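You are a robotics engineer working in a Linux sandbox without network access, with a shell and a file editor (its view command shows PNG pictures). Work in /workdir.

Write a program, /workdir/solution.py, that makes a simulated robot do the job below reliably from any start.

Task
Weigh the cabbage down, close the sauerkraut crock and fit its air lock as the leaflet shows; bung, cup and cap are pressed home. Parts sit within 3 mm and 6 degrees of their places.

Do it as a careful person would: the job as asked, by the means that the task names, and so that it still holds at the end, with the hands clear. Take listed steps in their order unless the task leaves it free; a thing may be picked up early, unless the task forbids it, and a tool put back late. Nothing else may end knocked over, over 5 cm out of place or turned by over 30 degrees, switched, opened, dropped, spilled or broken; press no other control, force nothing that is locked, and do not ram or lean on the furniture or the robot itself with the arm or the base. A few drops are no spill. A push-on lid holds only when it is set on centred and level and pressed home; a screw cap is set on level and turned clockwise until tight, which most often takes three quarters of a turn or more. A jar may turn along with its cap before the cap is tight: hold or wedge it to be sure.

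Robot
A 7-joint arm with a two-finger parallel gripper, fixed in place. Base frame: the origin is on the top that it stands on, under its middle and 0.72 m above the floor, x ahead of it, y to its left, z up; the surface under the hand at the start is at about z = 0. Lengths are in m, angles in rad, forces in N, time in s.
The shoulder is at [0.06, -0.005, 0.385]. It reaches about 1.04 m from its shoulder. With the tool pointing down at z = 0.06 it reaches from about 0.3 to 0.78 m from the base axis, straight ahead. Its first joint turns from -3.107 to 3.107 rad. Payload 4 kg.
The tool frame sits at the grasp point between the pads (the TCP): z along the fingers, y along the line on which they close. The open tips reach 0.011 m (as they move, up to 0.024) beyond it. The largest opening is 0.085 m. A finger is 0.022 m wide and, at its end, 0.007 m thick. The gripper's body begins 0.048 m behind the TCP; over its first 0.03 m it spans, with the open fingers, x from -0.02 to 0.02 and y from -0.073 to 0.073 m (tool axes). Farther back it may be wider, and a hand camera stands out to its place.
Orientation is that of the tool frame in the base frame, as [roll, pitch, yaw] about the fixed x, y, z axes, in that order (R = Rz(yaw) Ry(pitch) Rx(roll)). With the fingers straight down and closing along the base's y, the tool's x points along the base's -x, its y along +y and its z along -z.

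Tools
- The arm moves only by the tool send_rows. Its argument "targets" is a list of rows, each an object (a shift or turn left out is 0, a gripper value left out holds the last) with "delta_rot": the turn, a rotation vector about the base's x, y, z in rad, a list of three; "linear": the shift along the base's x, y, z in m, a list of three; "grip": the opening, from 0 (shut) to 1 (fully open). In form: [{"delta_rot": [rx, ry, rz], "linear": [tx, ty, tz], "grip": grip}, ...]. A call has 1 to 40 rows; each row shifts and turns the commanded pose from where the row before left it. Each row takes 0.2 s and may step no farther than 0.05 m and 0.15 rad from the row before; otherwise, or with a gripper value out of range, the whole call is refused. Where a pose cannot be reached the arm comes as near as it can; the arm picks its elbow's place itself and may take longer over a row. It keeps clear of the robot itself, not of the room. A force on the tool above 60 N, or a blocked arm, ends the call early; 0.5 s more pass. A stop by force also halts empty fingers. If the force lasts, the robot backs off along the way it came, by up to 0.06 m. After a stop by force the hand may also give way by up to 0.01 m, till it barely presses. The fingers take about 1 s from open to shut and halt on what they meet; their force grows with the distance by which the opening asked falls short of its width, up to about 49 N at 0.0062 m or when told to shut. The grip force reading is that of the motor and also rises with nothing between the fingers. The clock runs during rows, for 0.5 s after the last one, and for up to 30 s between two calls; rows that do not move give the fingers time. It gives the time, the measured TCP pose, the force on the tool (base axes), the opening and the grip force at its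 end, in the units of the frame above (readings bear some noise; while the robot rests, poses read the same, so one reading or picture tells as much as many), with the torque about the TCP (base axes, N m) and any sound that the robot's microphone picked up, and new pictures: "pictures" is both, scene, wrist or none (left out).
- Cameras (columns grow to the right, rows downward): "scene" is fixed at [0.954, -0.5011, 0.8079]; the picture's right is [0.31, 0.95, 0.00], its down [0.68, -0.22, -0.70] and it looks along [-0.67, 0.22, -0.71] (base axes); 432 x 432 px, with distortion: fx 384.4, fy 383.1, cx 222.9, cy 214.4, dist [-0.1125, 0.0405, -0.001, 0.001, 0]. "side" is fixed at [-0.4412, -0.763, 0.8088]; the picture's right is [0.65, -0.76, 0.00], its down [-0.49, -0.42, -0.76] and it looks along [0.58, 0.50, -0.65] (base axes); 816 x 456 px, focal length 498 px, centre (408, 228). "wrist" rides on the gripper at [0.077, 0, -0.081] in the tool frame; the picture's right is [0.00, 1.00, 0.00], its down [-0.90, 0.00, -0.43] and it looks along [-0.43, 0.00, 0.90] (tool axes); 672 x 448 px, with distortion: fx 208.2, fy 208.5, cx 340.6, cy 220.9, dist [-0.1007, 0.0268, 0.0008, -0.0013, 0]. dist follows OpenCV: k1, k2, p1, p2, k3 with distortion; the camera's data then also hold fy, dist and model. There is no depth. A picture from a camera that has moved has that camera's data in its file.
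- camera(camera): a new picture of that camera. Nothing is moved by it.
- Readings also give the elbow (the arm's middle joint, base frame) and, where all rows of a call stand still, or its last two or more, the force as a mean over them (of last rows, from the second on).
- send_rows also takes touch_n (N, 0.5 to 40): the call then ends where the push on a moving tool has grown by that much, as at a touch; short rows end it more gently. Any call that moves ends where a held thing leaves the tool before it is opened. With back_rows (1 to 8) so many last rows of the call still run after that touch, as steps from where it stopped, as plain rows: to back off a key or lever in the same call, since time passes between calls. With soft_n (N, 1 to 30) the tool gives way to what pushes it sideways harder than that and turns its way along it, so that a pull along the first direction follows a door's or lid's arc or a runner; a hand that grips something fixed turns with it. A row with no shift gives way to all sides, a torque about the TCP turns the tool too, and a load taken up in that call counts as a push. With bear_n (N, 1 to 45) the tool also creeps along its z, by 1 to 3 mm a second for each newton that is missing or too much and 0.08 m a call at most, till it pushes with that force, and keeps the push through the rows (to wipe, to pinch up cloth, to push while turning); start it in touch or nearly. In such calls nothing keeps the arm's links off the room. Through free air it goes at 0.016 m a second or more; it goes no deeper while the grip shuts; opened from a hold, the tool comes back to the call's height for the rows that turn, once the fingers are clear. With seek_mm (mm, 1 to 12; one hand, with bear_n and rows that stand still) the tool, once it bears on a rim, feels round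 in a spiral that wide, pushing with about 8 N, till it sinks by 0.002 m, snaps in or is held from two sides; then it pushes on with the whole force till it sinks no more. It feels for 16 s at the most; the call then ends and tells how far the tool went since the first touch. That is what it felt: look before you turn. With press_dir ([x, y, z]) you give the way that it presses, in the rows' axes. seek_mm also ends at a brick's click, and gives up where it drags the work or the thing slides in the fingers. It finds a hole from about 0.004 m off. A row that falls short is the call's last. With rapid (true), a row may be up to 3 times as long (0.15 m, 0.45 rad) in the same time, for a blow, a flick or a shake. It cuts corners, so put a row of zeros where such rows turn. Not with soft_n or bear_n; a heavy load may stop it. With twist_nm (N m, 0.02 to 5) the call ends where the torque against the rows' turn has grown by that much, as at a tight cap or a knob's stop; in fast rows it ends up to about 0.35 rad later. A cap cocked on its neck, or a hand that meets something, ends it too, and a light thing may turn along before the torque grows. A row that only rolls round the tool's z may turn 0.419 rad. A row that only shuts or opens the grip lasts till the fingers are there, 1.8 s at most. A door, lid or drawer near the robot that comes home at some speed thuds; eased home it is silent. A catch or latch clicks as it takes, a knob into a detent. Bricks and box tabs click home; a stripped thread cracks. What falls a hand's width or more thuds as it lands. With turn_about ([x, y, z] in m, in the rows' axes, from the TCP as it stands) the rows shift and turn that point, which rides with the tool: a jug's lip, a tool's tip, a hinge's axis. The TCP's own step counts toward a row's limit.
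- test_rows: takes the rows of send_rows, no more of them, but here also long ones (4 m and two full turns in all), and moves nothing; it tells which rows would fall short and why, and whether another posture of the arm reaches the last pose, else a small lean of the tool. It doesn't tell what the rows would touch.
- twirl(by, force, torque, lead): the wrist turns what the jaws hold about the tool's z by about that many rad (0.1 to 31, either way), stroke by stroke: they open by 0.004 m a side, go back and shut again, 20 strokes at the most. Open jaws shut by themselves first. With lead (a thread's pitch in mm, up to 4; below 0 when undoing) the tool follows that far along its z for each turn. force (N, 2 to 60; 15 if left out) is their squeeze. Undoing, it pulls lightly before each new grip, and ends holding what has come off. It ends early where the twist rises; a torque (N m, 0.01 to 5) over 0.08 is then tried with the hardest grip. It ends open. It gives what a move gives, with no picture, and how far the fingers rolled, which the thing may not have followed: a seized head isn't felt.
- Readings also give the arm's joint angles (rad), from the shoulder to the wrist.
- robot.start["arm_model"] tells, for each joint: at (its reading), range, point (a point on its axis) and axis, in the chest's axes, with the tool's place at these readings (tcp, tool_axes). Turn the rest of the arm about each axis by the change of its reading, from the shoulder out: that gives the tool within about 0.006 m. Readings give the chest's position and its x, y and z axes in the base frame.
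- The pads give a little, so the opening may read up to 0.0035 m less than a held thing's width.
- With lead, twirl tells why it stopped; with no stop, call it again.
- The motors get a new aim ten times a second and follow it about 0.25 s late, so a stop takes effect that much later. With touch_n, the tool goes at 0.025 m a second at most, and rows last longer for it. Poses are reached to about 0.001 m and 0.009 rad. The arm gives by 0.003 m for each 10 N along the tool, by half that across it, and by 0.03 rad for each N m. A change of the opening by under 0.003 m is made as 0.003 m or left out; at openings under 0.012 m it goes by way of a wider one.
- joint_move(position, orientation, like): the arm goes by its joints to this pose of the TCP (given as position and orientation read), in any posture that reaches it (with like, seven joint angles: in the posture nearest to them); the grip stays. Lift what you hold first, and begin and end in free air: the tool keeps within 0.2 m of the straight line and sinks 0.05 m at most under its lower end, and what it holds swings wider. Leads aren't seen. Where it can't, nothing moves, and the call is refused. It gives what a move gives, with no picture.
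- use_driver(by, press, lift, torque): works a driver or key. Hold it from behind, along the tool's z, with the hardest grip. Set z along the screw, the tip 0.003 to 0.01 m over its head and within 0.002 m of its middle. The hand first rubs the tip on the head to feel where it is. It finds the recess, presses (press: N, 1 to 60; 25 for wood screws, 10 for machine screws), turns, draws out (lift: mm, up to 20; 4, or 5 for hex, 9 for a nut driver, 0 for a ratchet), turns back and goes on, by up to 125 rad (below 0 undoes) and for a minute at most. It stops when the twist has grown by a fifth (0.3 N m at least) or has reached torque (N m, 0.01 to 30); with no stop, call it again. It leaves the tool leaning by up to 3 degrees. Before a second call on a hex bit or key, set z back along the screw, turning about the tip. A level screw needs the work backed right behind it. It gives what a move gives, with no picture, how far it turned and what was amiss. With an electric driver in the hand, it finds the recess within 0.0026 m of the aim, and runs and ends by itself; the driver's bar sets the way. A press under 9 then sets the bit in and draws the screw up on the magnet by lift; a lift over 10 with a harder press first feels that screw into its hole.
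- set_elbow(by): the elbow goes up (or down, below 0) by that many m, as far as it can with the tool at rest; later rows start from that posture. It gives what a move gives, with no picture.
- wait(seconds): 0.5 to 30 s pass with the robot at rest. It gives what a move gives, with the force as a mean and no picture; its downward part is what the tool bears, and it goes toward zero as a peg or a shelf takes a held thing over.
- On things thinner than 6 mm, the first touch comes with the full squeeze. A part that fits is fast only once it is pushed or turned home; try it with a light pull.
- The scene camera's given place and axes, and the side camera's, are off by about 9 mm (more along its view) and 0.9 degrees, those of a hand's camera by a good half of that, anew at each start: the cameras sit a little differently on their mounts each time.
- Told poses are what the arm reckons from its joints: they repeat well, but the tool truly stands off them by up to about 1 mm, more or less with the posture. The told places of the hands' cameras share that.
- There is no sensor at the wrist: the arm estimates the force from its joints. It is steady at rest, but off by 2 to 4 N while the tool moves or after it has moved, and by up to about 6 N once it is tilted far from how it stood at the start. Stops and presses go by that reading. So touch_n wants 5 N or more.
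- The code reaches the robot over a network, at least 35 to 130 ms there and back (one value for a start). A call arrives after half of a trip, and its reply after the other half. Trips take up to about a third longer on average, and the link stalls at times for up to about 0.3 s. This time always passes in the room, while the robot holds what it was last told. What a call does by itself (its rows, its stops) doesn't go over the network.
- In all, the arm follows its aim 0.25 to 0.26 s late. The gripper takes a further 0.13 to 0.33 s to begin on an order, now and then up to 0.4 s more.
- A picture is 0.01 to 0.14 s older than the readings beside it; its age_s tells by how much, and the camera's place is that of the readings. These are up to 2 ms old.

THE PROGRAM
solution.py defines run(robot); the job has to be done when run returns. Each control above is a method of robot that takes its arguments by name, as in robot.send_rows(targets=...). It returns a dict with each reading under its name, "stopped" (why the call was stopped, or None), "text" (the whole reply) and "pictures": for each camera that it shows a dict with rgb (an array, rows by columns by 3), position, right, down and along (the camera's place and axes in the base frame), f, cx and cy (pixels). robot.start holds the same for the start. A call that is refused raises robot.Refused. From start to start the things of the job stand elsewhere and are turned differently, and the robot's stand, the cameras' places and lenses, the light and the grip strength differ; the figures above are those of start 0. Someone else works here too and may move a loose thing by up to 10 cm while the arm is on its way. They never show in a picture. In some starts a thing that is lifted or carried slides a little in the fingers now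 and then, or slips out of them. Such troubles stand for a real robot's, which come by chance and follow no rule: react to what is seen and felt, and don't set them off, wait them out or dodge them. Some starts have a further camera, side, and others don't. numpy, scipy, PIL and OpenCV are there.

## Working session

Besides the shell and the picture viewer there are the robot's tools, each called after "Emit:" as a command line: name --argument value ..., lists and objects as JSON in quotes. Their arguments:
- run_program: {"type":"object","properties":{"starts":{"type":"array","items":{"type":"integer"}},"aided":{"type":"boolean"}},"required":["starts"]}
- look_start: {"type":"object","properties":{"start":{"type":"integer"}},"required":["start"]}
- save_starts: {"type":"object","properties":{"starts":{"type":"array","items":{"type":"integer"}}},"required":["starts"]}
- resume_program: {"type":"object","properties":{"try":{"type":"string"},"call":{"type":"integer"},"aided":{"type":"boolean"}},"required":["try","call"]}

Start 0 reads:
time: 0.0
position: [0.4398, -0.1321, 0.412]
orientation: [3.14, -0.002, 3.14]
wrist_force: [0.0, 0.0, 0.0]
torque: [0.0, 0.0, 0.0]
finger_gap: 0.0851
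finger_force: 0.1
joint angles: [0.049, 0.241, 0.499, 1.585, -0.119, 1.347, -2.679]
elbow: [0.164, -0.0008, 0.7929]
chest position: [-0.0001, 0.0001, 0.3848]
chest axes: [[1.0, -0.0002, 0.0], [0.0002, 1.0, 0.0], [0.0, 0.0, 1.0]]
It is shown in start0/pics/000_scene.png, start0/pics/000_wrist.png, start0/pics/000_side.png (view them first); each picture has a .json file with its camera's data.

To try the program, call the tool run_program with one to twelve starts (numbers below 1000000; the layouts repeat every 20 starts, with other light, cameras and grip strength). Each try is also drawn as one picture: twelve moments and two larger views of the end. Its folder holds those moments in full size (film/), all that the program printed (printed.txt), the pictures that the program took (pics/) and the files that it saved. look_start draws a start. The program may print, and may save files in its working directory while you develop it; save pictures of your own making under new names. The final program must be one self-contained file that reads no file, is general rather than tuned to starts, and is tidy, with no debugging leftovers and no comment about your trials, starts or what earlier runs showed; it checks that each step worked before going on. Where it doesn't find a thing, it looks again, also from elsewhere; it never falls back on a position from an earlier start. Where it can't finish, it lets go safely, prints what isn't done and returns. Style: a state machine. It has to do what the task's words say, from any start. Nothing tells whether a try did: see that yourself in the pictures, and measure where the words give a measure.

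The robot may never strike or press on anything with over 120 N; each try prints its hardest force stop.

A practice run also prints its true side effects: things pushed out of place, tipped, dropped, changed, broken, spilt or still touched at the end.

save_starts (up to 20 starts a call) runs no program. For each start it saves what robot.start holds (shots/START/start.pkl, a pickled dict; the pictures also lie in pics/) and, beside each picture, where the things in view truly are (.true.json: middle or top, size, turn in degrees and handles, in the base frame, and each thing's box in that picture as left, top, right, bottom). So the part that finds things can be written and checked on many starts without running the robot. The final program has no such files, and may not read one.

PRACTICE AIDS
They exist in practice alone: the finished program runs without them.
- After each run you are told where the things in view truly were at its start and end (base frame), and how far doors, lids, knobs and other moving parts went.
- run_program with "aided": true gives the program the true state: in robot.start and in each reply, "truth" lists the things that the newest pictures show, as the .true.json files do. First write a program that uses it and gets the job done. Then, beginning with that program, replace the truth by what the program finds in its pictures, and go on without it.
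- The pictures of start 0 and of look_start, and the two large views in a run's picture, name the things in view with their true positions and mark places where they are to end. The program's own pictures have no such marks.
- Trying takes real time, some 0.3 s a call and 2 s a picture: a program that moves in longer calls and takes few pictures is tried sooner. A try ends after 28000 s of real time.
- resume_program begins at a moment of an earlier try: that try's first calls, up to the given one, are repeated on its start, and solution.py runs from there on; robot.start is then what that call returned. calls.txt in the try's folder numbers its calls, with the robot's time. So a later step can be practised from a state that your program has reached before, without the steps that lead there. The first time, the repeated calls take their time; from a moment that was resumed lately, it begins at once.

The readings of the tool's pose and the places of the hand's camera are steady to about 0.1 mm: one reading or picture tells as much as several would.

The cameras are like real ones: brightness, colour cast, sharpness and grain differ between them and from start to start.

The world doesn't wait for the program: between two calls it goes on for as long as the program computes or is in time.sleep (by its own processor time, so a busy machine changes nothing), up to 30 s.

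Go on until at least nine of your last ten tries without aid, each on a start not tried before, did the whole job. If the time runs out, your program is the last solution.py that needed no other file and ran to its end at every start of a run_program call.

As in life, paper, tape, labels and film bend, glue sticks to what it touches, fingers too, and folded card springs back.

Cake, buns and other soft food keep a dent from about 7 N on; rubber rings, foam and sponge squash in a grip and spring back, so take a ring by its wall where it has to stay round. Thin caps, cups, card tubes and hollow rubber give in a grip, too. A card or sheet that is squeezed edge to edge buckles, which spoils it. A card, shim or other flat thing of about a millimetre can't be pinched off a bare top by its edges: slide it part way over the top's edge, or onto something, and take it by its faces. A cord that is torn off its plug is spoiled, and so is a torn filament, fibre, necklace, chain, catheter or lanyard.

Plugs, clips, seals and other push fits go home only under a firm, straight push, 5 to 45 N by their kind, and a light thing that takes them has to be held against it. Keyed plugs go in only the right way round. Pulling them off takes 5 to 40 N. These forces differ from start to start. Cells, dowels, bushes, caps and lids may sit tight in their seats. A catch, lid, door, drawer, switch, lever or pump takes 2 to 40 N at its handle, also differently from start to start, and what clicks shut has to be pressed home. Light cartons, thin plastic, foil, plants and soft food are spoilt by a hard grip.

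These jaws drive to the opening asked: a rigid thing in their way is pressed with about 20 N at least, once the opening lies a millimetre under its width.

```bash
cd /workdir; ls -laR . | head -50; cat start0/pics/*.json; nproc; free -g; python3 -V; pip list 2>/dev/null | head -80
```

```text
.:
total 16
drwxr-xr-x  4 agent agent 4096 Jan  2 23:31 .
drwxr-xr-x 22 root  root  4096 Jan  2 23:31 ..
drwxr-xr-x  2 agent agent 4096 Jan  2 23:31 pics
drwxr-xr-x  3 agent agent 4096 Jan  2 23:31 start0

./pics:
total 8
drwxr-xr-x 2 agent agent 4096 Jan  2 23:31 .
drwxr-xr-x 4 agent agent 4096 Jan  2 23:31 ..

./start0:
total 12
drwxr-xr-x 3 agent agent 4096 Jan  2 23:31 .
drwxr-xr-x 4 agent agent 4096 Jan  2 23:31 ..
drwxr-xr-x 2 agent agent 4096 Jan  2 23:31 pics

./start0/pics:
total 1332
drwxr-xr-x 2 agent agent   4096 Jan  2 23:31 .
drwxr-xr-x 3 agent agent   4096 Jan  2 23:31 ..
-rw-r--r-- 1 agent agent    272 Jan  1  1970 000_scene.json
-rw-r--r-- 1 agent agent 275497 Jan  1  1970 000_scene.png
-rw-r--r-- 1 agent agent    199 Jan  1  1970 000_side.json
-rw-r--r-- 1 agent agent 627794 Jan  1  1970 000_side.png
-rw-r--r-- 1 agent agent    275 Jan  1  1970 000_wrist.json
-rw-r--r-- 1 agent agent 430534 Jan  1  1970 000_wrist.png
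{"position": [0.954, -0.5011, 0.8079], "right": [0.3122, 0.95, 0.0], "down": [0.6773, -0.2226, -0.7013], "along": [-0.6662, 0.2189, -0.7129], "f": 384.4, "cx": 222.9, "cy": 214.4, "fy": 383.1, "dist": [-0.1125, 0.0405, -0.001, 0.001, 0], "model": "radial", "age_s": 0.065}{"position": [-0.4412, -0.763, 0.8088], "right": [0.6533, -0.7571, 0.0], "down": [-0.4917, -0.4243, -0.7604], "along": [0.5757, 0.4968, -0.6494], "f": 498.4, "cx": 408.0, "cy": 228.0, "age_s": 0.115}{"position": [0.3624, -0.1321, 0.4932], "right": [0.0011, 1.0, 0.0019], "down": [0.9033, -0.0018, 0.4291], "along": [0.4291, 0.0012, -0.9033], "f": 208.2, "cx": 340.6, "cy": 220.9, "fy": 208.5, "dist": [-0.1007, 0.0268, 0.0008, -0.0013, 0], "model": "radial", "age_s": 0.032}2
               total        used        free      shared  buff/cache   available
Mem:               3           0           3           0           0           3
Swap:              0           0           0
Python 3.13.15
```

View /workdir/start0/pics/000_scene.png

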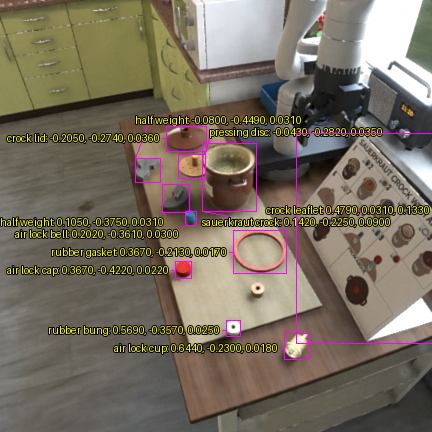

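View /workdir/start0/pics/000_wrist.png

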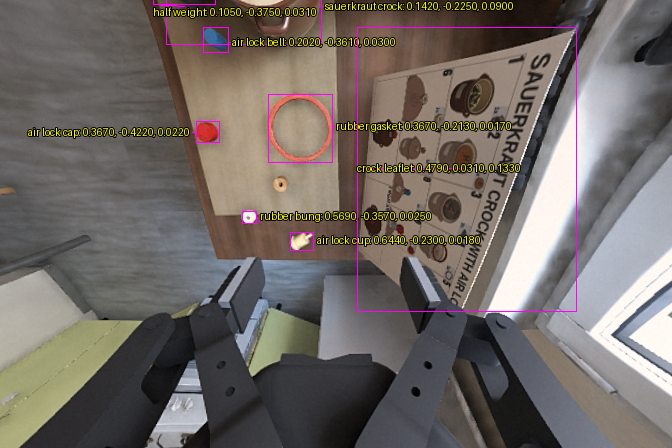

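View /workdir/start0/pics/000_side.png

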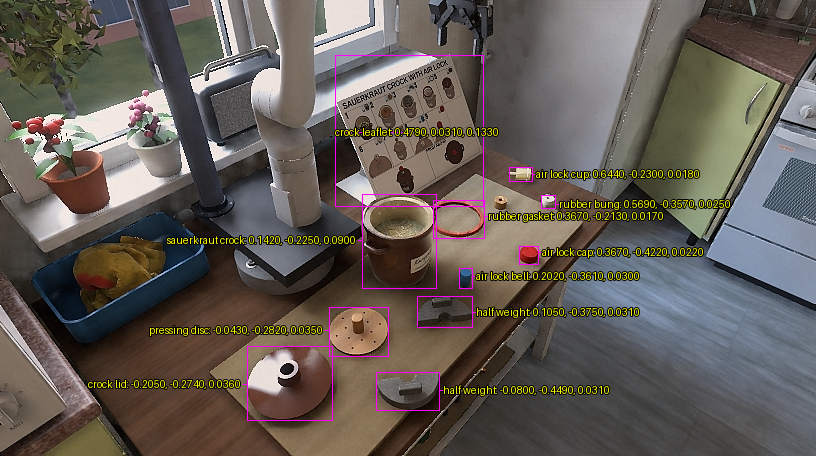

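Emit:
save_starts --starts '[0,1,2,3,4,5,6,7,8,9,10,11,12,13,14,15,16,17,18,19]'

```text
shots/0: start.pkl, pics/000_scene.true.json, pics/000_wrist.true.json, pics/000_side.true.json
shots/1: start.pkl, pics/000_scene.true.json, pics/000_wrist.true.json, pics/000_side.true.json
shots/2: start.pkl, pics/000_scene.true.json, pics/000_wrist.true.json, pics/000_side.true.json
shots/3: start.pkl, pics/000_scene.true.json, pics/000_wrist.true.json, pics/000_side.true.json
shots/4: start.pkl, pics/000_scene.true.json, pics/000_wrist.true.json, pics/000_side.true.json
shots/5: start.pkl, pics/000_scene.true.json, pics/000_wrist.true.json, pics/000_side.true.json
shots/6: start.pkl, pics/000_scene.true.json, pics/000_wrist.true.json, pics/000_side.true.json
shots/7: start.pkl, pics/000_scene.true.json, pics/000_wrist.true.json, pics/000_side.true.json
shots/8: start.pkl, pics/000_scene.true.json, pics/000_wrist.true.json, pics/000_side.true.json
shots/9: start.pkl, pics/000_scene.true.json, pics/000_wrist.true.json, pics/000_side.true.json
shots/10: start.pkl, pics/000_scene.true.json, pics/000_wrist.true.json, pics/000_side.true.json
shots/11: start.pkl, pics/000_scene.true.json, pics/000_wrist.true.json, pics/000_side.true.json
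shots/12: start.pkl, pics/000_scene.true.json, pics/000_wrist.true.json, pics/000_side.true.json
shots/13: start.pkl, pics/000_scene.true.json, pics/000_wrist.true.json, pics/000_side.true.json
shots/14: start.pkl, pics/000_scene.true.json, pics/000_wrist.true.json, pics/000_side.true.json
shots/15: start.pkl, pics/000_scene.true.json, pics/000_wrist.true.json, pics/000_side.true.json
shots/16: start.pkl, pics/000_scene.true.json, pics/000_wrist.true.json, pics/000_side.true.json
shots/17: start.pkl, pics/000_scene.true.json, pics/000_wrist.true.json, pics/000_side.true.json
shots/18: start.pkl, pics/000_scene.true.json, pics/000_wrist.true.json, pics/000_side.true.json
shots/19: start.pkl, pics/000_scene.true.json, pics/000_wrist.true.json, pics/000_side.true.json
```

```bash
cd /workdir; ls -R shots/0 shots/1; ls pics | head; cat shots/0/pics/*side*.true.json; python3 -c "
import pickle,numpy as np
d=pickle.load(open('shots/0/start.pkl','rb'))
for k,v in d.items():
    if k!='pictures': print(k,':',v)
for k,v in d['pictures'].items(): print(k,{a:(b if a!='rgb' else b.shape) for a,b in v.items()})
import cv2,scipy; print(cv2.__version__,scipy.__version__,np.__version__)
"; python3 -c "import matplotlib"; python3 -c "import torch"; python3 -c "import sklearn"; which gcc g++ cc
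```

```text
shots/0:
pics
start.pkl

shots/0/pics:
000_scene.json
000_scene.png
000_scene.true.json
000_side.json
000_side.png
000_side.true.json
000_wrist.json
000_wrist.png
000_wrist.true.json

shots/1:
pics
start.pkl

shots/1/pics:
000_scene.json
000_scene.png
000_scene.true.json
000_side.json
000_side.png
000_side.true.json
000_wrist.json
000_wrist.png
000_wrist.true.json
{"time_s": 0.0, "things": [{"name": "sauerkraut crock", "centre": [0.142, -0.225, 0.09], "size": [0.191, 0.152, 0.155], "yaw": 1.0, "tilt": 0, "foot_top_z": [0.012, 0.167], "box": [362, 194, 436, 288]}, {"name": "pressing disc", "centre": [-0.043, -0.282, 0.035], "size": [0.115, 0.115, 0.046], "yaw": 1.0, "tilt": 0, "foot_top_z": [0.012, 0.058], "box": [329, 307, 388, 356]}, {"name": "half weight", "centre": [0.105, -0.375, 0.031], "size": [0.113, 0.055, 0.038], "yaw": -39.0, "tilt": 0, "foot_top_z": [0.012, 0.05], "box": [417, 296, 472, 327]}, {"name": "half weight", "centre": [-0.08, -0.449, 0.031], "size": [0.113, 0.055, 0.038], "yaw": 139.0, "tilt": 0, "foot_top_z": [0.012, 0.05], "box": [376, 372, 439, 410]}, {"name": "rubber gasket", "centre": [0.367, -0.213, 0.017], "size": [0.139, 0.139, 0.01], "yaw": 17.0, "tilt": 0, "foot_top_z": [0.012, 0.022], "box": [433, 200, 484, 238]}, {"name": "crock lid", "centre": [-0.205, -0.274, 0.036], "size": [0.148, 0.148, 0.048], "yaw": 1.0, "tilt": 0, "foot_top_z": [0.012, 0.06], "box": [247, 346, 332, 420]}, {"name": "air lock bell", "centre": [0.202, -0.361, 0.03], "size": [0.026, 0.026, 0.036], "yaw": -166.0, "tilt": 0, "foot_top_z": [0.012, 0.048], "box": [459, 268, 472, 288]}, {"name": "rubber bung", "centre": [0.569, -0.357, 0.025], "size": [0.032, 0.032, 0.026], "yaw": -125.0, "tilt": 0, "foot_top_z": [0.012, 0.038], "box": [541, 195, 555, 208]}, {"name":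 "air lock cup", "centre": [0.644, -0.23, 0.018], "size": [0.04, 0.038, 0.064], "yaw": -152.0, "tilt": 86, "foot_top_z": [-0.011, 0.047], "box": [509, 167, 532, 181]}, {"name": "air lock cap", "centre": [0.367, -0.422, 0.022], "size": [0.041, 0.041, 0.02], "yaw": -177.0, "tilt": 0, "foot_top_z": [0.012, 0.032], "box": [519, 246, 538, 264]}, {"name": "crock leaflet", "centre": [0.479, 0.031, 0.133], "size": [0.42, 0.193, 0.265], "yaw": -3.0, "tilt": 0, "foot_top_z": [0.0, 0.265], "box": [335, 55, 483, 206]}]}stopped : None
text : time: 0.0
position: [0.4398, -0.1321, 0.412]
orientation: [3.14, -0.002, 3.14]
wrist_force: [0.0, 0.0, 0.0]
torque: [0.0, 0.0, 0.0]
finger_gap: 0.0851
finger_force: 0.1
joint angles: [0.049, 0.241, 0.499, 1.585, -0.119, 1.347, -2.679]
elbow: [0.164, -0.0008, 0.7929]
chest position: [-0.0001, 0.0001, 0.3848]
chest axes: [[1.0, -0.0002, 0.0], [0.0002, 1.0, 0.0], [0.0, 0.0, 1.0]]
time : 0.0
position : [0.4398, -0.1321, 0.412]
orientation : [3.14, -0.002, 3.14]
wrist_force : [0.0, 0.0, 0.0]
torque : [0.0, 0.0, 0.0]
finger_gap : 0.0851
finger_force : 0.1
joint angles : [0.049, 0.241, 0.499, 1.585, -0.119, 1.347, -2.679]
elbow : [0.164, -0.0008, 0.7929]
chest position : [-0.0001, 0.0001, 0.3848]
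chest axes : [[1.0, -0.0002, 0.0], [0.0002, 1.0, 0.0], [0.0, 0.0, 1.0]]
arm_model : {'at': [0.04904, 0.24155, 0.49951, 1.58528, -0.11781, 1.34722, -2.67856], 'range': [[-3.05433, 3.05433], [-2.19911, 2.19911], [-3.05433, 3.05433], [0.03491, 2.53073], [-3.05433, 3.05433], [-2.04204, 2.04204], [-3.05433, 3.05433]], 'point': [[0.06, 0.0, -0.1283], [0.0603, -0.0054, 0.0], [0.1108, -0.0093, 0.2043], [0.1638, -0.0011, 0.4079], [0.348, -0.0864, 0.3604], [0.4404, -0.1325, 0.3367], [0.4402, -0.1321, 0.1693]], 'axis': [[0.0, 0.0, 1.0], [-0.049, 0.9988, 0.0], [-0.2389, -0.0117, -0.971], [0.4215, 0.8996, -0.1145], [-0.8713, 0.4367, 0.224], [0.4482, 0.894, 0.0001], [0.002, -0.0011, 1.0]], 'slides': [False, False, False, False, False, False, False], 'tcp': [0.4399, -0.132, 0.0272], 'tool_axes': [[-1.0, 0.0016, 0.002], [0.0016, 1.0, 0.0011], [-0.002, 0.0011, -1.0]]}
scene {'position': array([ 0.954 , -0.5011,  0.8079]), 'right': array([0.3122, 0.95  , 0.    ]), 'down': array([ 0.6773, -0.2226, -0.7013]), 'along': array([-0.6662,  0.2189, -0.7129]), 'f': 384.4, 'cx': 222.9, 'cy': 214.4, 'fy': 383.1, 'dist': array([-0.1125,  0.0405, -0.001 ,  0.001 ,  0.    ]), 'model': 'radial', 'age_s': 0.065, 'rgb': (432, 432, 3)}
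wrist {'position': array([ 0.3624, -0.1321,  0.4932]), 'right': array([0.0011, 1.    , 0.0019]), 'down': array([ 0.9033, -0.0018,  0.4291]), 'along': array([ 0.4291,  0.0012, -0.9033]), 'f': 208.2, 'cx': 340.6, 'cy': 220.9, 'fy': 208.5, 'dist': array([-0.1007,  0.0268,  0.0008, -0.0013,  0.    ]), 'model': 'radial', 'age_s': 0.032, 'rgb': (448, 672, 3)}
side {'position': array([-0.4412, -0.763 ,  0.8088]), 'right': array([ 0.6533, -0.7571,  0.    ]), 'down': array([-0.4917, -0.4243, -0.7604]), 'along': array([ 0.5757,  0.4968, -0.6494]), 'f': 498.4, 'cx': 408.0, 'cy': 228.0, 'age_s': 0.115, 'rgb': (456, 816, 3)}
4.12.0 1.16.1 2.3.5Traceback (most recent call last):
  File "<string>", line 1, in <module>
    import matplotlib
ModuleNotFoundError: No module named 'matplotlib'
Traceback (most recent call last):
  File "<string>", line 1, in <module>
    import torch
ModuleNotFoundError: No module named 'torch'
Traceback (most recent call last):
  File "<string>", line 1, in <module>
    import sklearn
ModuleNotFoundError: No module named 'sklearn'
which: no gcc in (/usr/local/sbin:/usr/local/bin:/usr/sbin:/usr/bin:/sbin:/bin)
which: no g++ in (/usr/local/sbin:/usr/local/bin:/usr/sbin:/usr/bin:/sbin:/bin)
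which: no cc in (/usr/local/sbin:/usr/local/bin:/usr/sbin:/usr/bin:/sbin:/bin)
```

```bash
cd /workdir; mkdir -p dev v; cat > dev/mont.py <<'E'
import cv2,numpy as np,pickle
for cam,cols,n in (('scene',4,12),('wrist',3,9),('side',2,6)):
    ims=[pickle.load(open(f'shots/{s}/start.pkl','rb'))['pictures'].get(cam,{}).get('rgb') for s in range(20)]
    print(cam,[i is not None for i in ims])
    ims=[cv2.putText(np.ascontiguousarray(i[...,::-1]),str(s),(5,20),0,0.7,(0,255,255),2) for s,i in enumerate(ims) if i is not None]
    for k in range(0,len(ims),n):
        L=ims[k:k+n]
        while len(L)%cols: L.append(np.zeros_like(L[0]))
        cv2.imwrite(f'v/m_{cam}{k//n}.png',np.vstack([np.hstack(L[i:i+cols]) for i in range(0,len(L),cols)]))
E
python3 dev/mont.py; python3 - <<'E'
import json,glob,pickle
for s in range(20):
    T={}
    for f in glob.glob(f'/workdir/shots/{s}/pics/*.true.json'):
        for t in json.load(open(f))['things']:
            T[(t['name'],tuple(t['centre']))]=t
    d=pickle.load(open(f'/workdir/shots/{s}/start.pkl','rb'))
    print('START',s,d['position'],d['orientation'],d['pictures']['scene']['position'],d['chest position'])
    if s<5:
      for k in sorted(T):
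        t=T[k];print('  ',t['name'],t['centre'],t['size'],t['yaw'],t['tilt'],t['foot_top_z'],{a:b for a,b in t.items() if a not in('name','centre','size','yaw','tilt','foot_top_z','box')})
E
```

```text
scene [True, True, True, True, True, True, True, True, True, True, True, True, True, True, True, True, True, True, True, True]
wrist [True, True, True, True, True, True, True, True, True, True, True, True, True, True, True, True, True, True, True, True]
side [True, True, True, True, True, True, True, True, True, True, True, True, True, True, True, True, True, True, True, True]
START 0 [0.4398, -0.1321, 0.412] [3.14, -0.002, 3.14] [ 0.954  -0.5011  0.8079] [-0.0001, 0.0001, 0.3848]
   air lock bell [0.202, -0.361, 0.03] [0.026, 0.026, 0.036] -166.0 0 [0.012, 0.048] {}
   air lock cap [0.367, -0.422, 0.022] [0.041, 0.041, 0.02] -177.0 0 [0.012, 0.032] {}
   air lock cup [0.644, -0.23, 0.018] [0.04, 0.038, 0.064] -152.0 86 [-0.011, 0.047] {}
   crock leaflet [0.479, 0.031, 0.133] [0.42, 0.193, 0.265] -3.0 0 [0.0, 0.265] {}
   crock lid [-0.205, -0.274, 0.036] [0.148, 0.148, 0.048] 1.0 0 [0.012, 0.06] {}
   half weight [-0.08, -0.449, 0.031] [0.113, 0.055, 0.038] 139.0 0 [0.012, 0.05] {}
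   half weight [0.105, -0.375, 0.031] [0.113, 0.055, 0.038] -39.0 0 [0.012, 0.05] {}
   pressing disc [-0.043, -0.282, 0.035] [0.115, 0.115, 0.046] 1.0 0 [0.012, 0.058] {}
   rubber bung [0.569, -0.357, 0.025] [0.032, 0.032, 0.026] -125.0 0 [0.012, 0.038] {}
   rubber gasket [0.367, -0.213, 0.017] [0.139, 0.139, 0.01] 17.0 0 [0.012, 0.022] {}
   sauerkraut crock [0.142, -0.225, 0.09] [0.191, 0.152, 0.155] 1.0 0 [0.012, 0.167] {}
START 1 [0.0791, -0.4621, 0.3972] [-3.141, 0.0, 3.141] [ 0.7008 -0.7759  0.9331] [-0.0001, 0.0001, 0.3847]
   air lock bell [0.194, -0.345, 0.03] [0.026, 0.026, 0.036] -154.0 0 [0.012, 0.048] {}
   air lock cap [0.469, -0.424, 0.022] [0.041, 0.041, 0.02] 126.0 0 [0.012, 0.032] {}
   air lock cup [0.571, -0.404, 0.03] [0.04, 0.038, 0.064] -35.0 86 [0.009, 0.05] {}
   crock board [0.17, -0.299, 0.017] [0.86, 0.33, 0.033] 2.0 0 [0.0, 0.033] {}
   crock lid [-0.178, -0.281, 0.036] [0.148, 0.148, 0.048] 2.0 0 [0.012, 0.06] {}
   half weight [-0.01, -0.442, 0.031] [0.113, 0.055, 0.038] 90.0 0 [0.012, 0.05] {}
   half weight [0.211, -0.429, 0.031] [0.113, 0.055, 0.038] 155.0 0 [0.012, 0.05] {}
   pressing disc [-0.016, -0.285, 0.035] [0.115, 0.115, 0.046] 2.0 0 [0.012, 0.058] {}
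   rubber bung [0.105, -0.341, 0.025] [0.032, 0.032, 0.026] -55.0 0 [0.012, 0.038] {}
   rubber gasket [0.428, -0.253, 0.017] [0.139, 0.139, 0.01] 95.0 0 [0.012, 0.022] {}
   sauerkraut crock [0.167, -0.224, 0.09] [0.191, 0.152, 0.155] 2.0 0 [0.012, 0.167] {}
START 2 [0.2946, -0.3533, 0.3492] [3.142, 0.0, 3.142] [-0.4052 -0.7821  0.9552] [0.0001, -0.0, 0.3847]
   air lock bell [0.603, -0.362, 0.012] [0.026, 0.026, 0.036] 92.0 88 [-0.005, 0.03] {}
   air lock cap [0.513, -0.409, 0.022] [0.041, 0.041, 0.02] 147.0 0 [0.012, 0.032] {}
   air lock cup [0.312, -0.16, 0.03] [0.04, 0.038, 0.064] 16.0 86 [0.009, 0.05] {}
   crock board [0.15, -0.311, 0.017] [0.86, 0.33, 0.033] 1.0 0 [0.0, 0.033] {}
   crock lid [-0.197, -0.285, 0.036] [0.148, 0.148, 0.048] 1.0 0 [0.012, 0.06] {}
   half weight [-0.206, -0.414, 0.031] [0.113, 0.055, 0.038] 163.0 0 [0.012, 0.05] {}
   half weight [0.009, -0.454, 0.031] [0.113, 0.055, 0.038] 97.0 0 [0.012, 0.05] {}
   pressing disc [0.18, -0.43, 0.035] [0.115, 0.115, 0.046] 144.0 0 [0.012, 0.058] {}
   rubber bung [0.391, -0.424, 0.025] [0.032, 0.032, 0.026] 6.0 0 [0.012, 0.038] {}
   rubber gasket [0.355, -0.293, 0.017] [0.139, 0.139, 0.01] 1.0 0 [0.012, 0.022] {}
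   sauerkraut crock [0.149, -0.236, 0.09] [0.191, 0.152, 0.155] 1.0 0 [0.012, 0.167] {}
START 3 [0.2162, -0.4065, 0.4024] [-3.14, 0.003, 3.14] [-0.476  -0.669   0.9071] [-0.0, -0.0, 0.3849]
   air lock bell [0.414, -0.361, 0.03] [0.026, 0.026, 0.036] -115.0 0 [0.012, 0.048] {}
   air lock cap [0.529, -0.335, 0.022] [0.041, 0.041, 0.02] -30.0 0 [0.012, 0.032] {}
   air lock cup [0.477, -0.434, 0.03] [0.04, 0.038, 0.064] -33.0 86 [0.009, 0.05] {}
   crock board [0.158, -0.292, 0.017] [0.86, 0.33, 0.033] 0.0 0 [0.0, 0.033] {}
   crock lid [-0.189, -0.26, 0.036] [0.148, 0.148, 0.048] 0.0 0 [0.012, 0.06] {}
   half weight [-0.164, -0.447, 0.031] [0.113, 0.055, 0.038] 10.0 0 [0.012, 0.05] {}
   half weight [0.195, -0.432, 0.031] [0.113, 0.055, 0.038] -76.0 0 [0.012, 0.05] {}
   pressing disc [0.01, -0.397, 0.035] [0.115, 0.115, 0.046] 64.0 0 [0.012, 0.058] {}
   rubber bung [0.341, -0.407, 0.025] [0.032, 0.032, 0.026] -15.0 0 [0.012, 0.038] {}
   rubber gasket [0.376, -0.223, 0.017] [0.139, 0.139, 0.01] -67.0 0 [0.012, 0.022] {}
   sauerkraut crock [0.158, -0.217, 0.09] [0.191, 0.152, 0.155] 0.0 0 [0.012, 0.167] {}
START 4 [0.0077, -0.4496, 0.3515] [-3.141, 0.0, -3.141] [ 0.6907 -0.66    0.9901] [0.0001, -0.0001, 0.3847]
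   air lock bell [0.328, -0.431, 0.03] [0.026, 0.026, 0.036] 59.0 0 [0.012, 0.048] {}
   air lock cap [0.602, -0.367, 0.019] [0.041, 0.041, 0.02] 169.0 29 [-0.001, 0.039] {}
   air lock cup [0.651, -0.261, 0.018] [0.04, 0.038, 0.064] 6.0 84 [-0.012, 0.048] {}
   crock board [0.164, -0.295, 0.017] [0.86, 0.33, 0.033] -1.0 0 [0.0, 0.033] {}
   crock lid [-0.182, -0.26, 0.036] [0.148, 0.148, 0.048] -1.0 0 [0.012, 0.06] {}
   half weight [-0.165, -0.398, 0.031] [0.113, 0.055, 0.038] -162.0 0 [0.012, 0.05] {}
   half weight [0.205, -0.388, 0.031] [0.113, 0.055, 0.038] 90.0 0 [0.012, 0.05] {}
   pressing disc [0.013, -0.404, 0.035] [0.115, 0.115, 0.046] 50.0 0 [0.012, 0.058] {}
   rubber bung [0.126, -0.456, 0.025] [0.032, 0.032, 0.026] 91.0 0 [0.012, 0.038] {}
   rubber gasket [0.348, -0.237, 0.017] [0.139, 0.139, 0.01] -2.0 0 [0.012, 0.022] {}
   sauerkraut crock [0.165, -0.22, 0.09] [0.191, 0.152, 0.155] -1.0 0 [0.012, 0.167] {}
START 5 [0.3409, -0.3086, 0.407] [-3.141, 0.0, -3.141] [-0.5777 -0.4784  0.8222] [0.0001, 0.0001, 0.3848]
START 6 [0.1912, -0.4177, 0.3761] [3.14, -0.002, -3.142] [-0.3823 -0.6601  0.9605] [0.0001, 0.0001, 0.3847]
START 7 [0.4255, -0.1862, 0.4081] [3.142, 0.0, 3.142] [-0.4977 -0.7835  0.7874] [-0.0, 0.0001, 0.3847]
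START 8 [0.3005, -0.3483, 0.3433] [-3.141, 0.0, -3.142] [ 0.5915 -0.9433  0.8158] [-0.0, -0.0001, 0.3849]
START 9 [0.2599, -0.3793, 0.3443] [3.141, 0.0, -3.142] [ 1.2405 -0.6993  0.8571] [0.0001, -0.0001, 0.3848]
START 10 [0.3554, -0.3456, 0.3912] [-3.141, 0.0, -3.141] [-0.3825 -0.7872  0.977 ] [0.0, -0.0001, 0.3846]
START 11 [0.3768, -0.3008, 0.3775] [3.14, 0.0, 3.141] [-0.5129 -1.0014  1.1034] [0.0001, -0.0002, 0.3848]
START 12 [0.0604, -0.456, 0.3813] [3.141, 0.0, 3.141] [ 0.7276 -0.7323  0.9383] [-0.0001, -0.0, 0.3847]
START 13 [0.5175, -0.1655, 0.3592] [-3.14, -0.001, 3.14] [-0.5424 -0.7423  0.8015] [0.0, 0.0001, 0.3847]
START 14 [0.3345, -0.3158, 0.3872] [-3.139, 0.002, -3.138] [-0.3173 -0.7029  1.0177] [-0.0, -0.0002, 0.3847]
START 15 [0.2655, -0.4744, 0.3077] [-3.14, 0.0, 3.141] [-0.4395 -0.7067  0.9664] [0.0, -0.0, 0.3848]
START 16 [0.1927, -0.4172, 0.3956] [3.14, -0.002, 3.138] [ 0.5787 -0.8956  0.9182] [0.0, 0.0001, 0.3849]
START 17 [-0.007, -0.4597, 0.3799] [-3.142, 0.002, 3.138] [ 0.6135 -0.7152  0.9874] [0.0, -0.0001, 0.3847]
START 18 [0.5219, -0.0786, 0.3394] [-3.141, 0.002, -3.142] [ 0.7821 -0.6316  0.9226] [-0.0002, 0.0001, 0.3849]
START 19 [0.5352, -0.0973, 0.3091] [-3.14, 0.002, -3.141] [ 0.5923 -0.7411  1.0127] [-0.0003, -0.0, 0.3848]
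```

View /workdir/v/m_scene0.png

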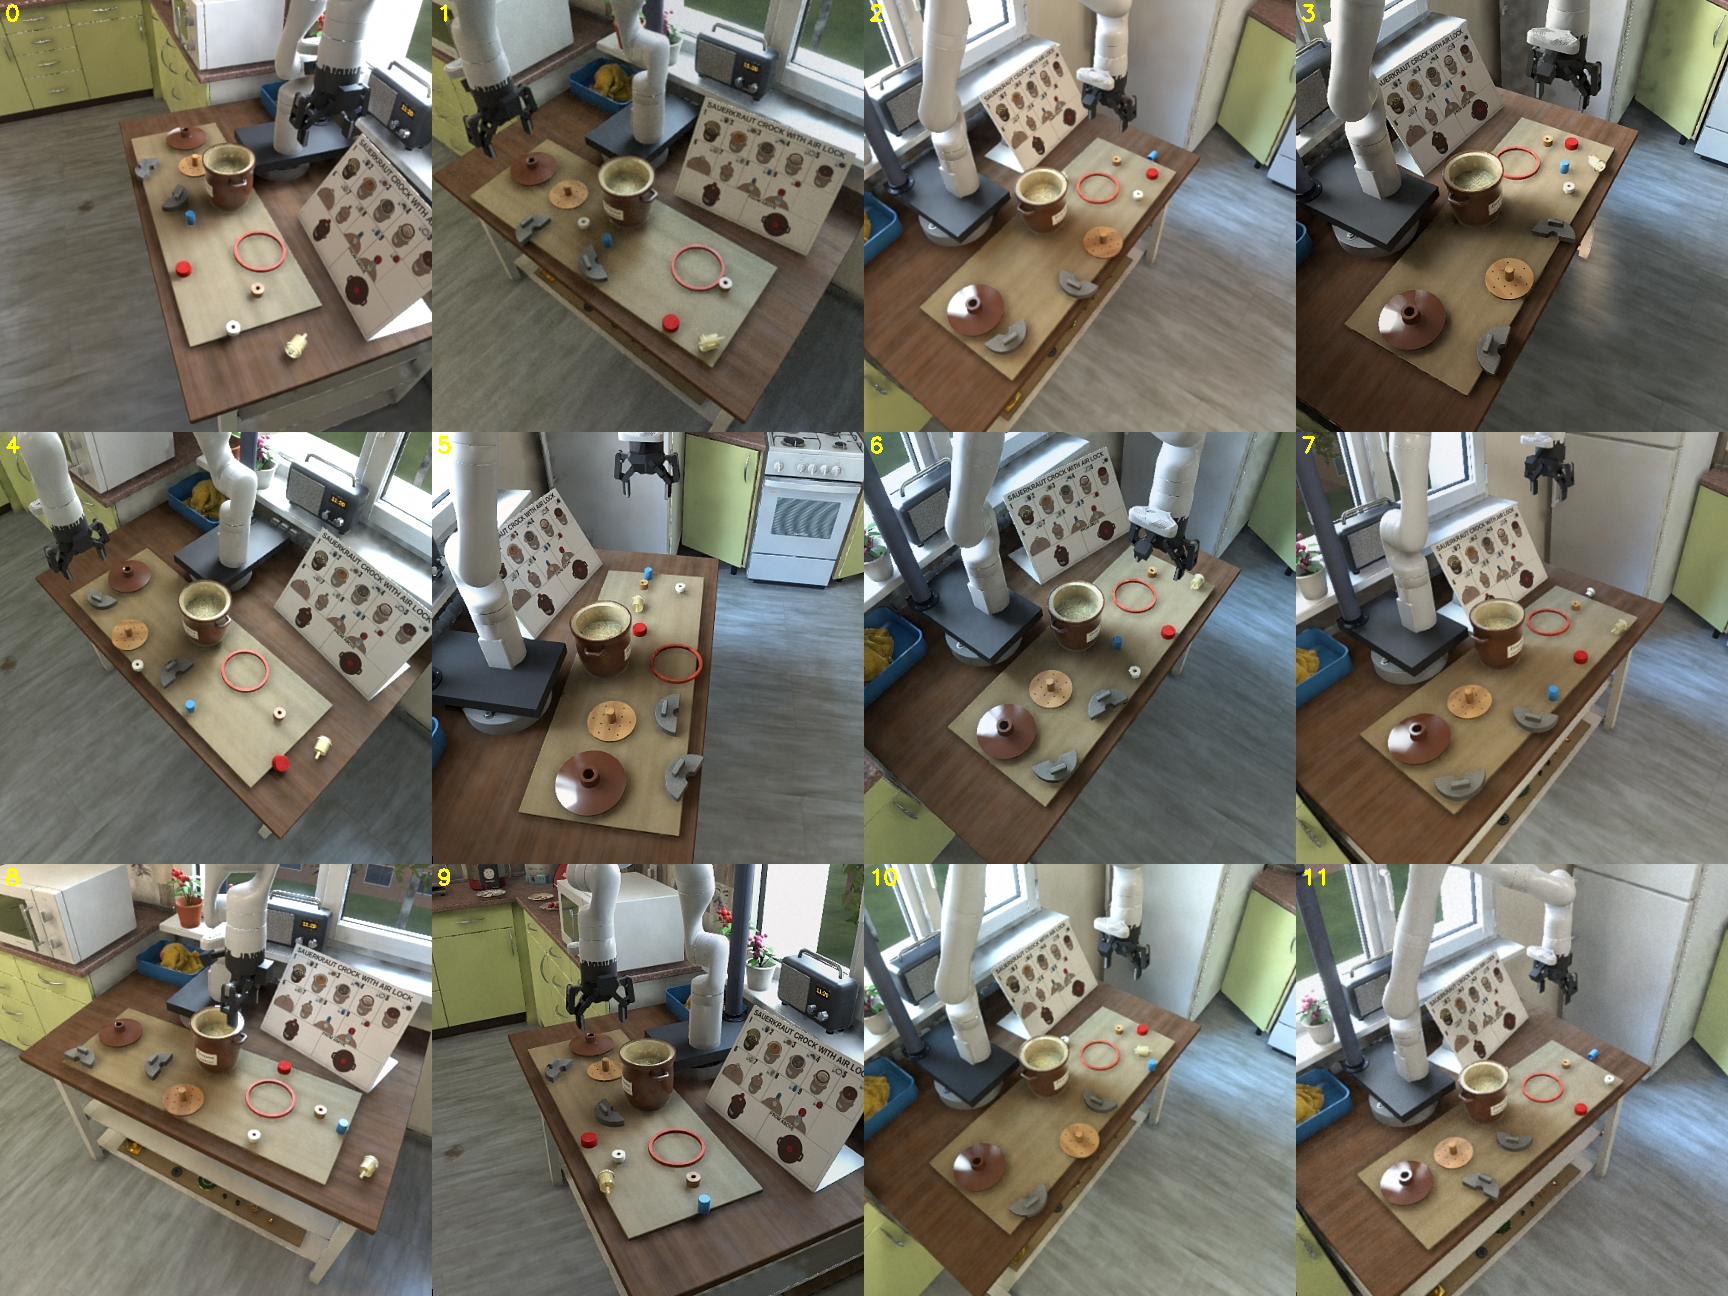

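View /workdir/v/m_side0.png

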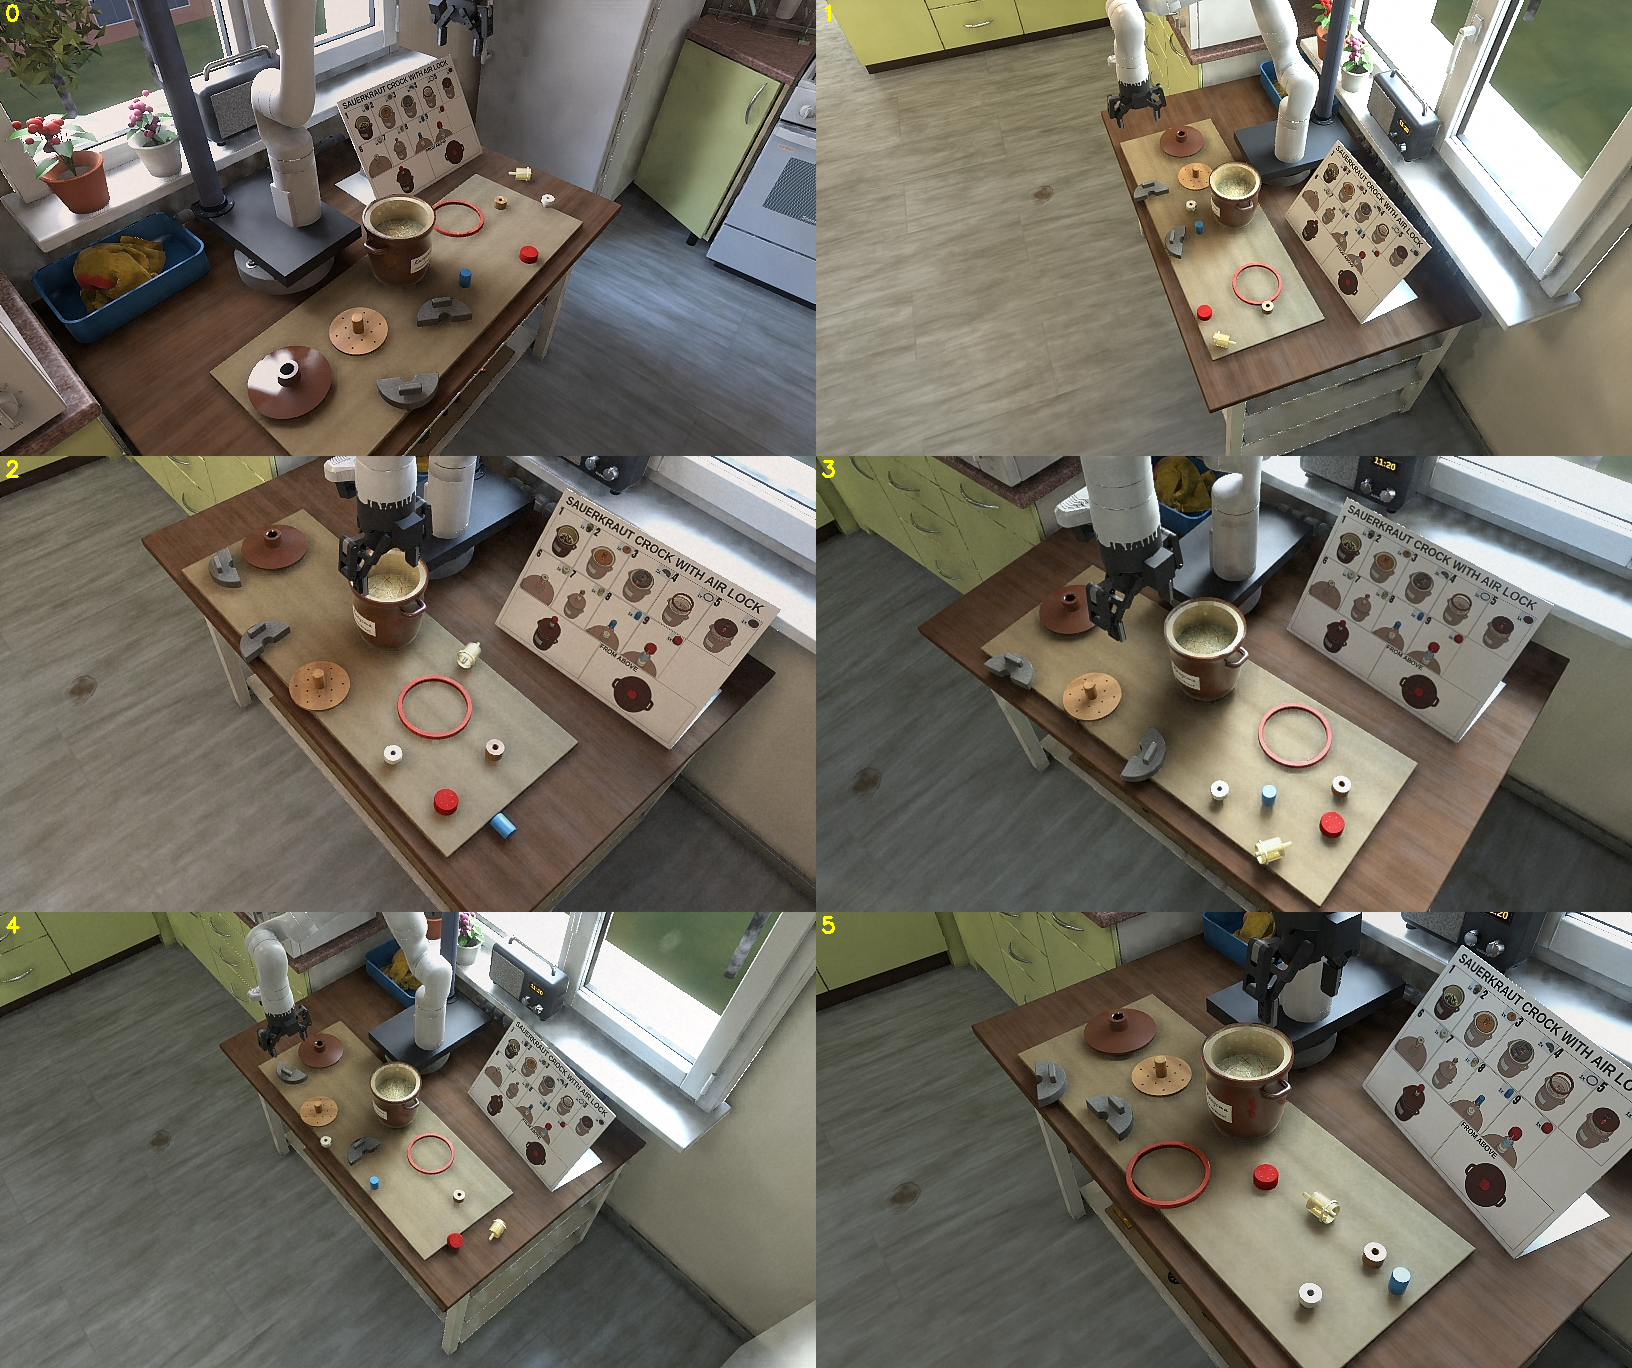

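```bash
cd /workdir; cat > dev/truth.py <<'E'
import json,glob
def truth(s):
    T={}
    for f in glob.glob(f'/workdir/shots/{s}/pics/*.true.json'):
        for t in json.load(open(f))['things']:
            T[(t['name'],tuple(t['centre']))]=t
    return [T[k] for k in sorted(T)]
E
python3 - <<'E'
import sys; sys.path.insert(0,'/workdir/dev')
from truth import *
names=sorted({t['name'] for s in range(20) for t in truth(s)})
for n in names:
    print(n,{tuple(t['size']) for s in range(20) for t in truth(s) if t['name']==n})
    print('; '.join(f"{s}:{int(t['centre'][0]*1000)},{int(t['centre'][1]*1000)}"+(f",z{int(t['centre'][2]*1000)} y{t['yaw']:.0f} T{t['tilt']}" if t['tilt'] or t['foot_top_z'][0]!=0.012 else '') for s in range(20) for t in truth(s) if t['name']==n))
E
```

```text
air lock bell {(0.026, 0.026, 0.036)}
0:202,-361; 1:194,-345; 2:603,-362,z12 y92 T88; 3:414,-361; 4:328,-431; 5:547,-269; 6:191,-340; 7:109,-431; 8:568,-282; 9:569,-281; 10:407,-459; 11:618,-314,z12 y88 T88; 12:572,-432; 13:533,-441; 14:137,-421; 15:444,-275; 16:403,-385; 17:252,-395; 18:103,-394; 19:499,-373
air lock cap {(0.041, 0.041, 0.02)}
0:367,-422; 1:469,-424; 2:513,-409; 3:529,-335; 4:602,-367,z19 y169 T29; 5:282,-289; 6:318,-436; 7:283,-413; 8:347,-147; 9:253,-431; 10:542,-339; 11:360,-455; 12:559,-309; 13:560,-269; 14:481,-356; 15:142,-397; 16:562,-378; 17:564,-317; 18:530,-397; 19:557,-413
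air lock cup {(0.04, 0.038, 0.064)}
0:644,-230,z18 y-152 T86; 1:571,-404,z30 y-35 T86; 2:312,-160,z30 y16 T86; 3:477,-434,z30 y-33 T86; 4:651,-261,z18 y6 T84; 5:380,-264,z30 y94 T86; 6:538,-411,z30 y87 T86; 7:464,-441,z30 y73 T86; 8:660,-363,z18 y-2 T86; 9:422,-446,z30 y-104 T86; 10:451,-402,z30 y-145 T86; 11:310,-162,z30 y-40 T86; 12:363,-179,z30 y103 T86; 13:366,-444,z30 y-56 T86; 14:239,-417,z30 y95 T86; 15:203,-415,z30 y116 T86; 16:435,-458,z30 y98 T86; 17:382,-426,z30 y75 T86; 18:566,-303,z30 y-23 T86; 19:533,-298,z30 y-40 T86
crock board {(0.86, 0.33, 0.033)}
1:170,-299,z17 y2 T0; 2:150,-311,z17 y1 T0; 3:158,-292,z17 y0 T0; 4:164,-295,z17 y-1 T0; 5:150,-297,z17 y1 T0; 6:154,-299,z17 y0 T0; 8:155,-288,z17 y0 T0; 9:142,-296,z17 y0 T0; 10:146,-297,z17 y0 T0; 11:151,-310,z17 y0 T0; 12:166,-295,z17 y-1 T0; 14:177,-301,z17 y1 T0; 15:142,-307,z17 y1 T0; 16:139,-293,z17 y-1 T0; 17:161,-299,z17 y-2 T0
crock leaflet {(0.42, 0.193, 0.265)}
0:479,31,z133 y-3 T0; 7:410,21,z133 y1 T0; 13:480,73,z133 y-13 T0; 18:419,23,z133 y8 T0; 19:429,46,z133 y3 T0
crock lid {(0.148, 0.148, 0.048)}
0:-205,-274; 1:-178,-281; 2:-197,-285; 3:-189,-260; 4:-182,-260; 5:-198,-272; 6:-192,-267; 7:-195,-255; 8:-192,-259; 9:-206,-268; 10:-200,-264; 11:-196,-278; 12:-180,-259; 13:-210,-276; 14:-171,-278; 15:-205,-283; 16:-207,-255; 17:-185,-260; 18:-202,-275; 19:-154,-284
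half weight {(0.113, 0.055, 0.038)}
0:-80,-449; 0:105,-375; 1:-10,-442; 1:211,-429; 2:-206,-414; 2:9,-454; 3:-164,-447; 3:195,-432; 4:-165,-398; 4:205,-388; 5:-148,-454; 5:1,-405; 6:-192,-432; 6:22,-415; 7:-229,-421; 7:10,-440; 8:-223,-407; 8:2,-324; 9:-110,-416; 9:171,-356; 10:-191,-454; 10:175,-401; 11:-49,-436; 11:111,-392; 12:-238,-412; 12:-1,-452; 13:-148,-434; 13:5,-452; 14:-190,-430; 14:44,-444; 15:-152,-450; 15:39,-440; 16:-232,-410; 16:24,-413; 17:-113,-421; 17:-1,-439; 18:-144,-445; 18:200,-394; 19:-125,-433; 19:192,-410
pressing disc {(0.115, 0.115, 0.046)}
0:-43,-282; 1:-16,-285; 2:180,-430; 3:10,-397; 4:13,-404; 5:-36,-280; 6:-30,-278; 7:-33,-267; 8:151,-397; 9:-44,-277; 10:38,-434; 11:-34,-289; 12:-19,-271; 13:158,-419; 14:-9,-285; 15:-43,-290; 16:-45,-269; 17:-23,-275; 18:-24,-333; 19:8,-288
rubber bung {(0.032, 0.032, 0.026)}
0:569,-357; 1:105,-341; 2:391,-424; 3:341,-407; 4:126,-456; 5:486,-383; 6:139,-433; 7:608,-261,z13 y-49 T67; 8:381,-419; 9:348,-389; 10:322,-149; 11:529,-446; 12:155,-385; 13:-29,-301; 14:357,-444; 15:553,-282; 16:236,-415; 17:637,-383,z13 y112 T180; 18:311,-163; 19:78,-424
rubber gasket {(0.139, 0.139, 0.01)}
0:367,-213; 1:428,-253; 2:355,-293; 3:376,-223; 4:348,-237; 5:172,-407; 6:384,-277; 7:373,-238; 8:360,-272; 9:363,-243; 10:351,-284; 11:356,-296; 12:371,-283; 13:353,-255; 14:363,-205; 15:331,-172; 16:361,-245; 17:414,-306; 18:350,-281; 19:398,-280
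sauerkraut crock {(0.191, 0.152, 0.155)}
0:142,-225; 1:167,-224; 2:149,-236; 3:158,-217; 4:165,-220; 5:149,-222; 6:155,-224; 7:153,-215; 8:155,-213; 9:141,-221; 10:147,-222; 11:151,-235; 12:167,-220; 13:137,-226; 14:175,-226; 15:141,-232; 16:141,-218; 17:163,-224; 18:144,-225; 19:191,-227
```

```bash
cd /workdir; cat > dev/lib.py <<'E'
import numpy as np, cv2, pickle, time
from scipy.spatial.transform import Rotation as Rot
CAM_P=np.array([0.077,0,-0.081]); CAM_A=np.array([-0.43,0,0.903])
def down(yaw):
    # tool x along yaw
    c,s=np.cos(yaw),np.sin(yaw)
    return np.array([[c,s,0],[s,-c,0],[0,0,-1.]])
class Arm:
    def __init__(s,robot):
        s.r=robot; s.last=robot.start; s.n=0
    @property
    def p(s): return np.array(s.last['position'])
    @property
    def R(s): return Rot.from_euler('xyz',s.last['orientation']).as_matrix()
    def rows(s,p,R,step=0.045,rs=0.14):
        d=np.array(p)-s.p; w=Rot.from_matrix(R@s.R.T).as_rotvec()
        n=int(max(1,np.ceil(np.linalg.norm(d)/step),np.ceil(np.linalg.norm(w)/rs)))
        return [dict(linear=(d/n).tolist(),delta_rot=(w/n).tolist()) for i in range(n)]
    def move(s,p,R=None,grip=None,step=0.045,**k):
        rows=s.rows(p,s.R if R is None else R,step)
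        if grip is not None: rows[0]['grip']=grip
        s.last=s.r.send_rows(targets=rows,**k)
        print('move',np.round(p,4),'->',s.last['position'],s.last['stopped'],s.last['joint angles'],s.last['wrist_force'],s.last['time'])
        return s.last
    def jm(s,p,R,**k):
        try:
            s.last=s.r.joint_move(position=list(map(float,p)),orientation=Rot.from_matrix(R).as_euler('xyz').tolist(),**k)
        except s.r.Refused as e:
            print('refused',e); return None
        print('jm',np.round(p,4),'->',s.last['position'],s.last['stopped'],s.last['joint angles'],s.last['time'])
        return s.last
    def snap(s,name,cam='wrist'):
        r=s.r.camera(camera=cam)
        pickle.dump((r,s.last),open(name+'.pkl','wb'))
        return r
def lookat(eye,target,right):
    a=np.array(target,float)-eye; a/=np.linalg.norm(a)
    y=np.array(right,float); y-=a*(y@a); y/=np.linalg.norm(y)
    d=np.cross(a,y)
    C=np.array([[0,1,0],[-0.903,0,-0.43],[-0.43,0,0.903]]).T
    R=Rot.from_matrix(np.array([y,d,a]).T@C.T).as_matrix()
    return np.array(eye)-R@CAM_P,R
E
cat > dev/e1.py <<'E'
def run(robot):
    import os; print(os.getcwd(), os.listdir('.'), dir(robot))
    A=Arm(robot)
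    print(robot.start.get('truth'))
    A.move([0.45,-0.25,0.35],down(-np.pi/2))
    print(A.last['text'], A.last.keys())
    n=np.array([0,-0.82,0.57]); up=np.array([0,0.57,0.82]); c=np.array([0.479,0.025,0.135])
    i=0
    for dx,du,d in [(0,0,0.24),(-0.13,0.04,0.15),(0,0.04,0.15),(0.13,0.04,0.15)]:
        t=c+up*du+[dx,0,0]
        eye=t+n*(d+0.02)+up*0.02
        p,R=lookat(eye,t-up*0.03,[1,0,0])
        A.move(p,R); r=A.snap(f'leaf{i}'); i+=1
    print(r['text'],r.keys())
    A.move([0.45,-0.25,0.35],down(-np.pi/2))
    for name,xy,z in [('cup',(0.644,-0.23),0.07),('bung',(0.569,-0.357),0.05),('stand',(0.48,-0.28),0.05),('gasket',(0.367,-0.213),0.05),('cap',(0.367,-0.422),0.05)]:
        R=down(-np.pi*0.75)
        A.move([*xy,0.12],R);A.move([*xy,z],R); A.snap(name); A.move([*xy,0.12],R)
    A.move([0.36,-0.42,0.3],down(np.pi))
    A.move([0.142,-0.225,0.3]);A.snap('crock0')
    A.move([0.2,-0.225,0.21]);A.snap('crock1')
    A.move([0.142,-0.225,0.21]);A.snap('crock2')
    print(robot.test_rows(targets=[dict(linear=[0,0,-0.01])]*14)['text'])
E
cat dev/lib.py dev/e1.py > solution.py
```

```text
(no output)
```

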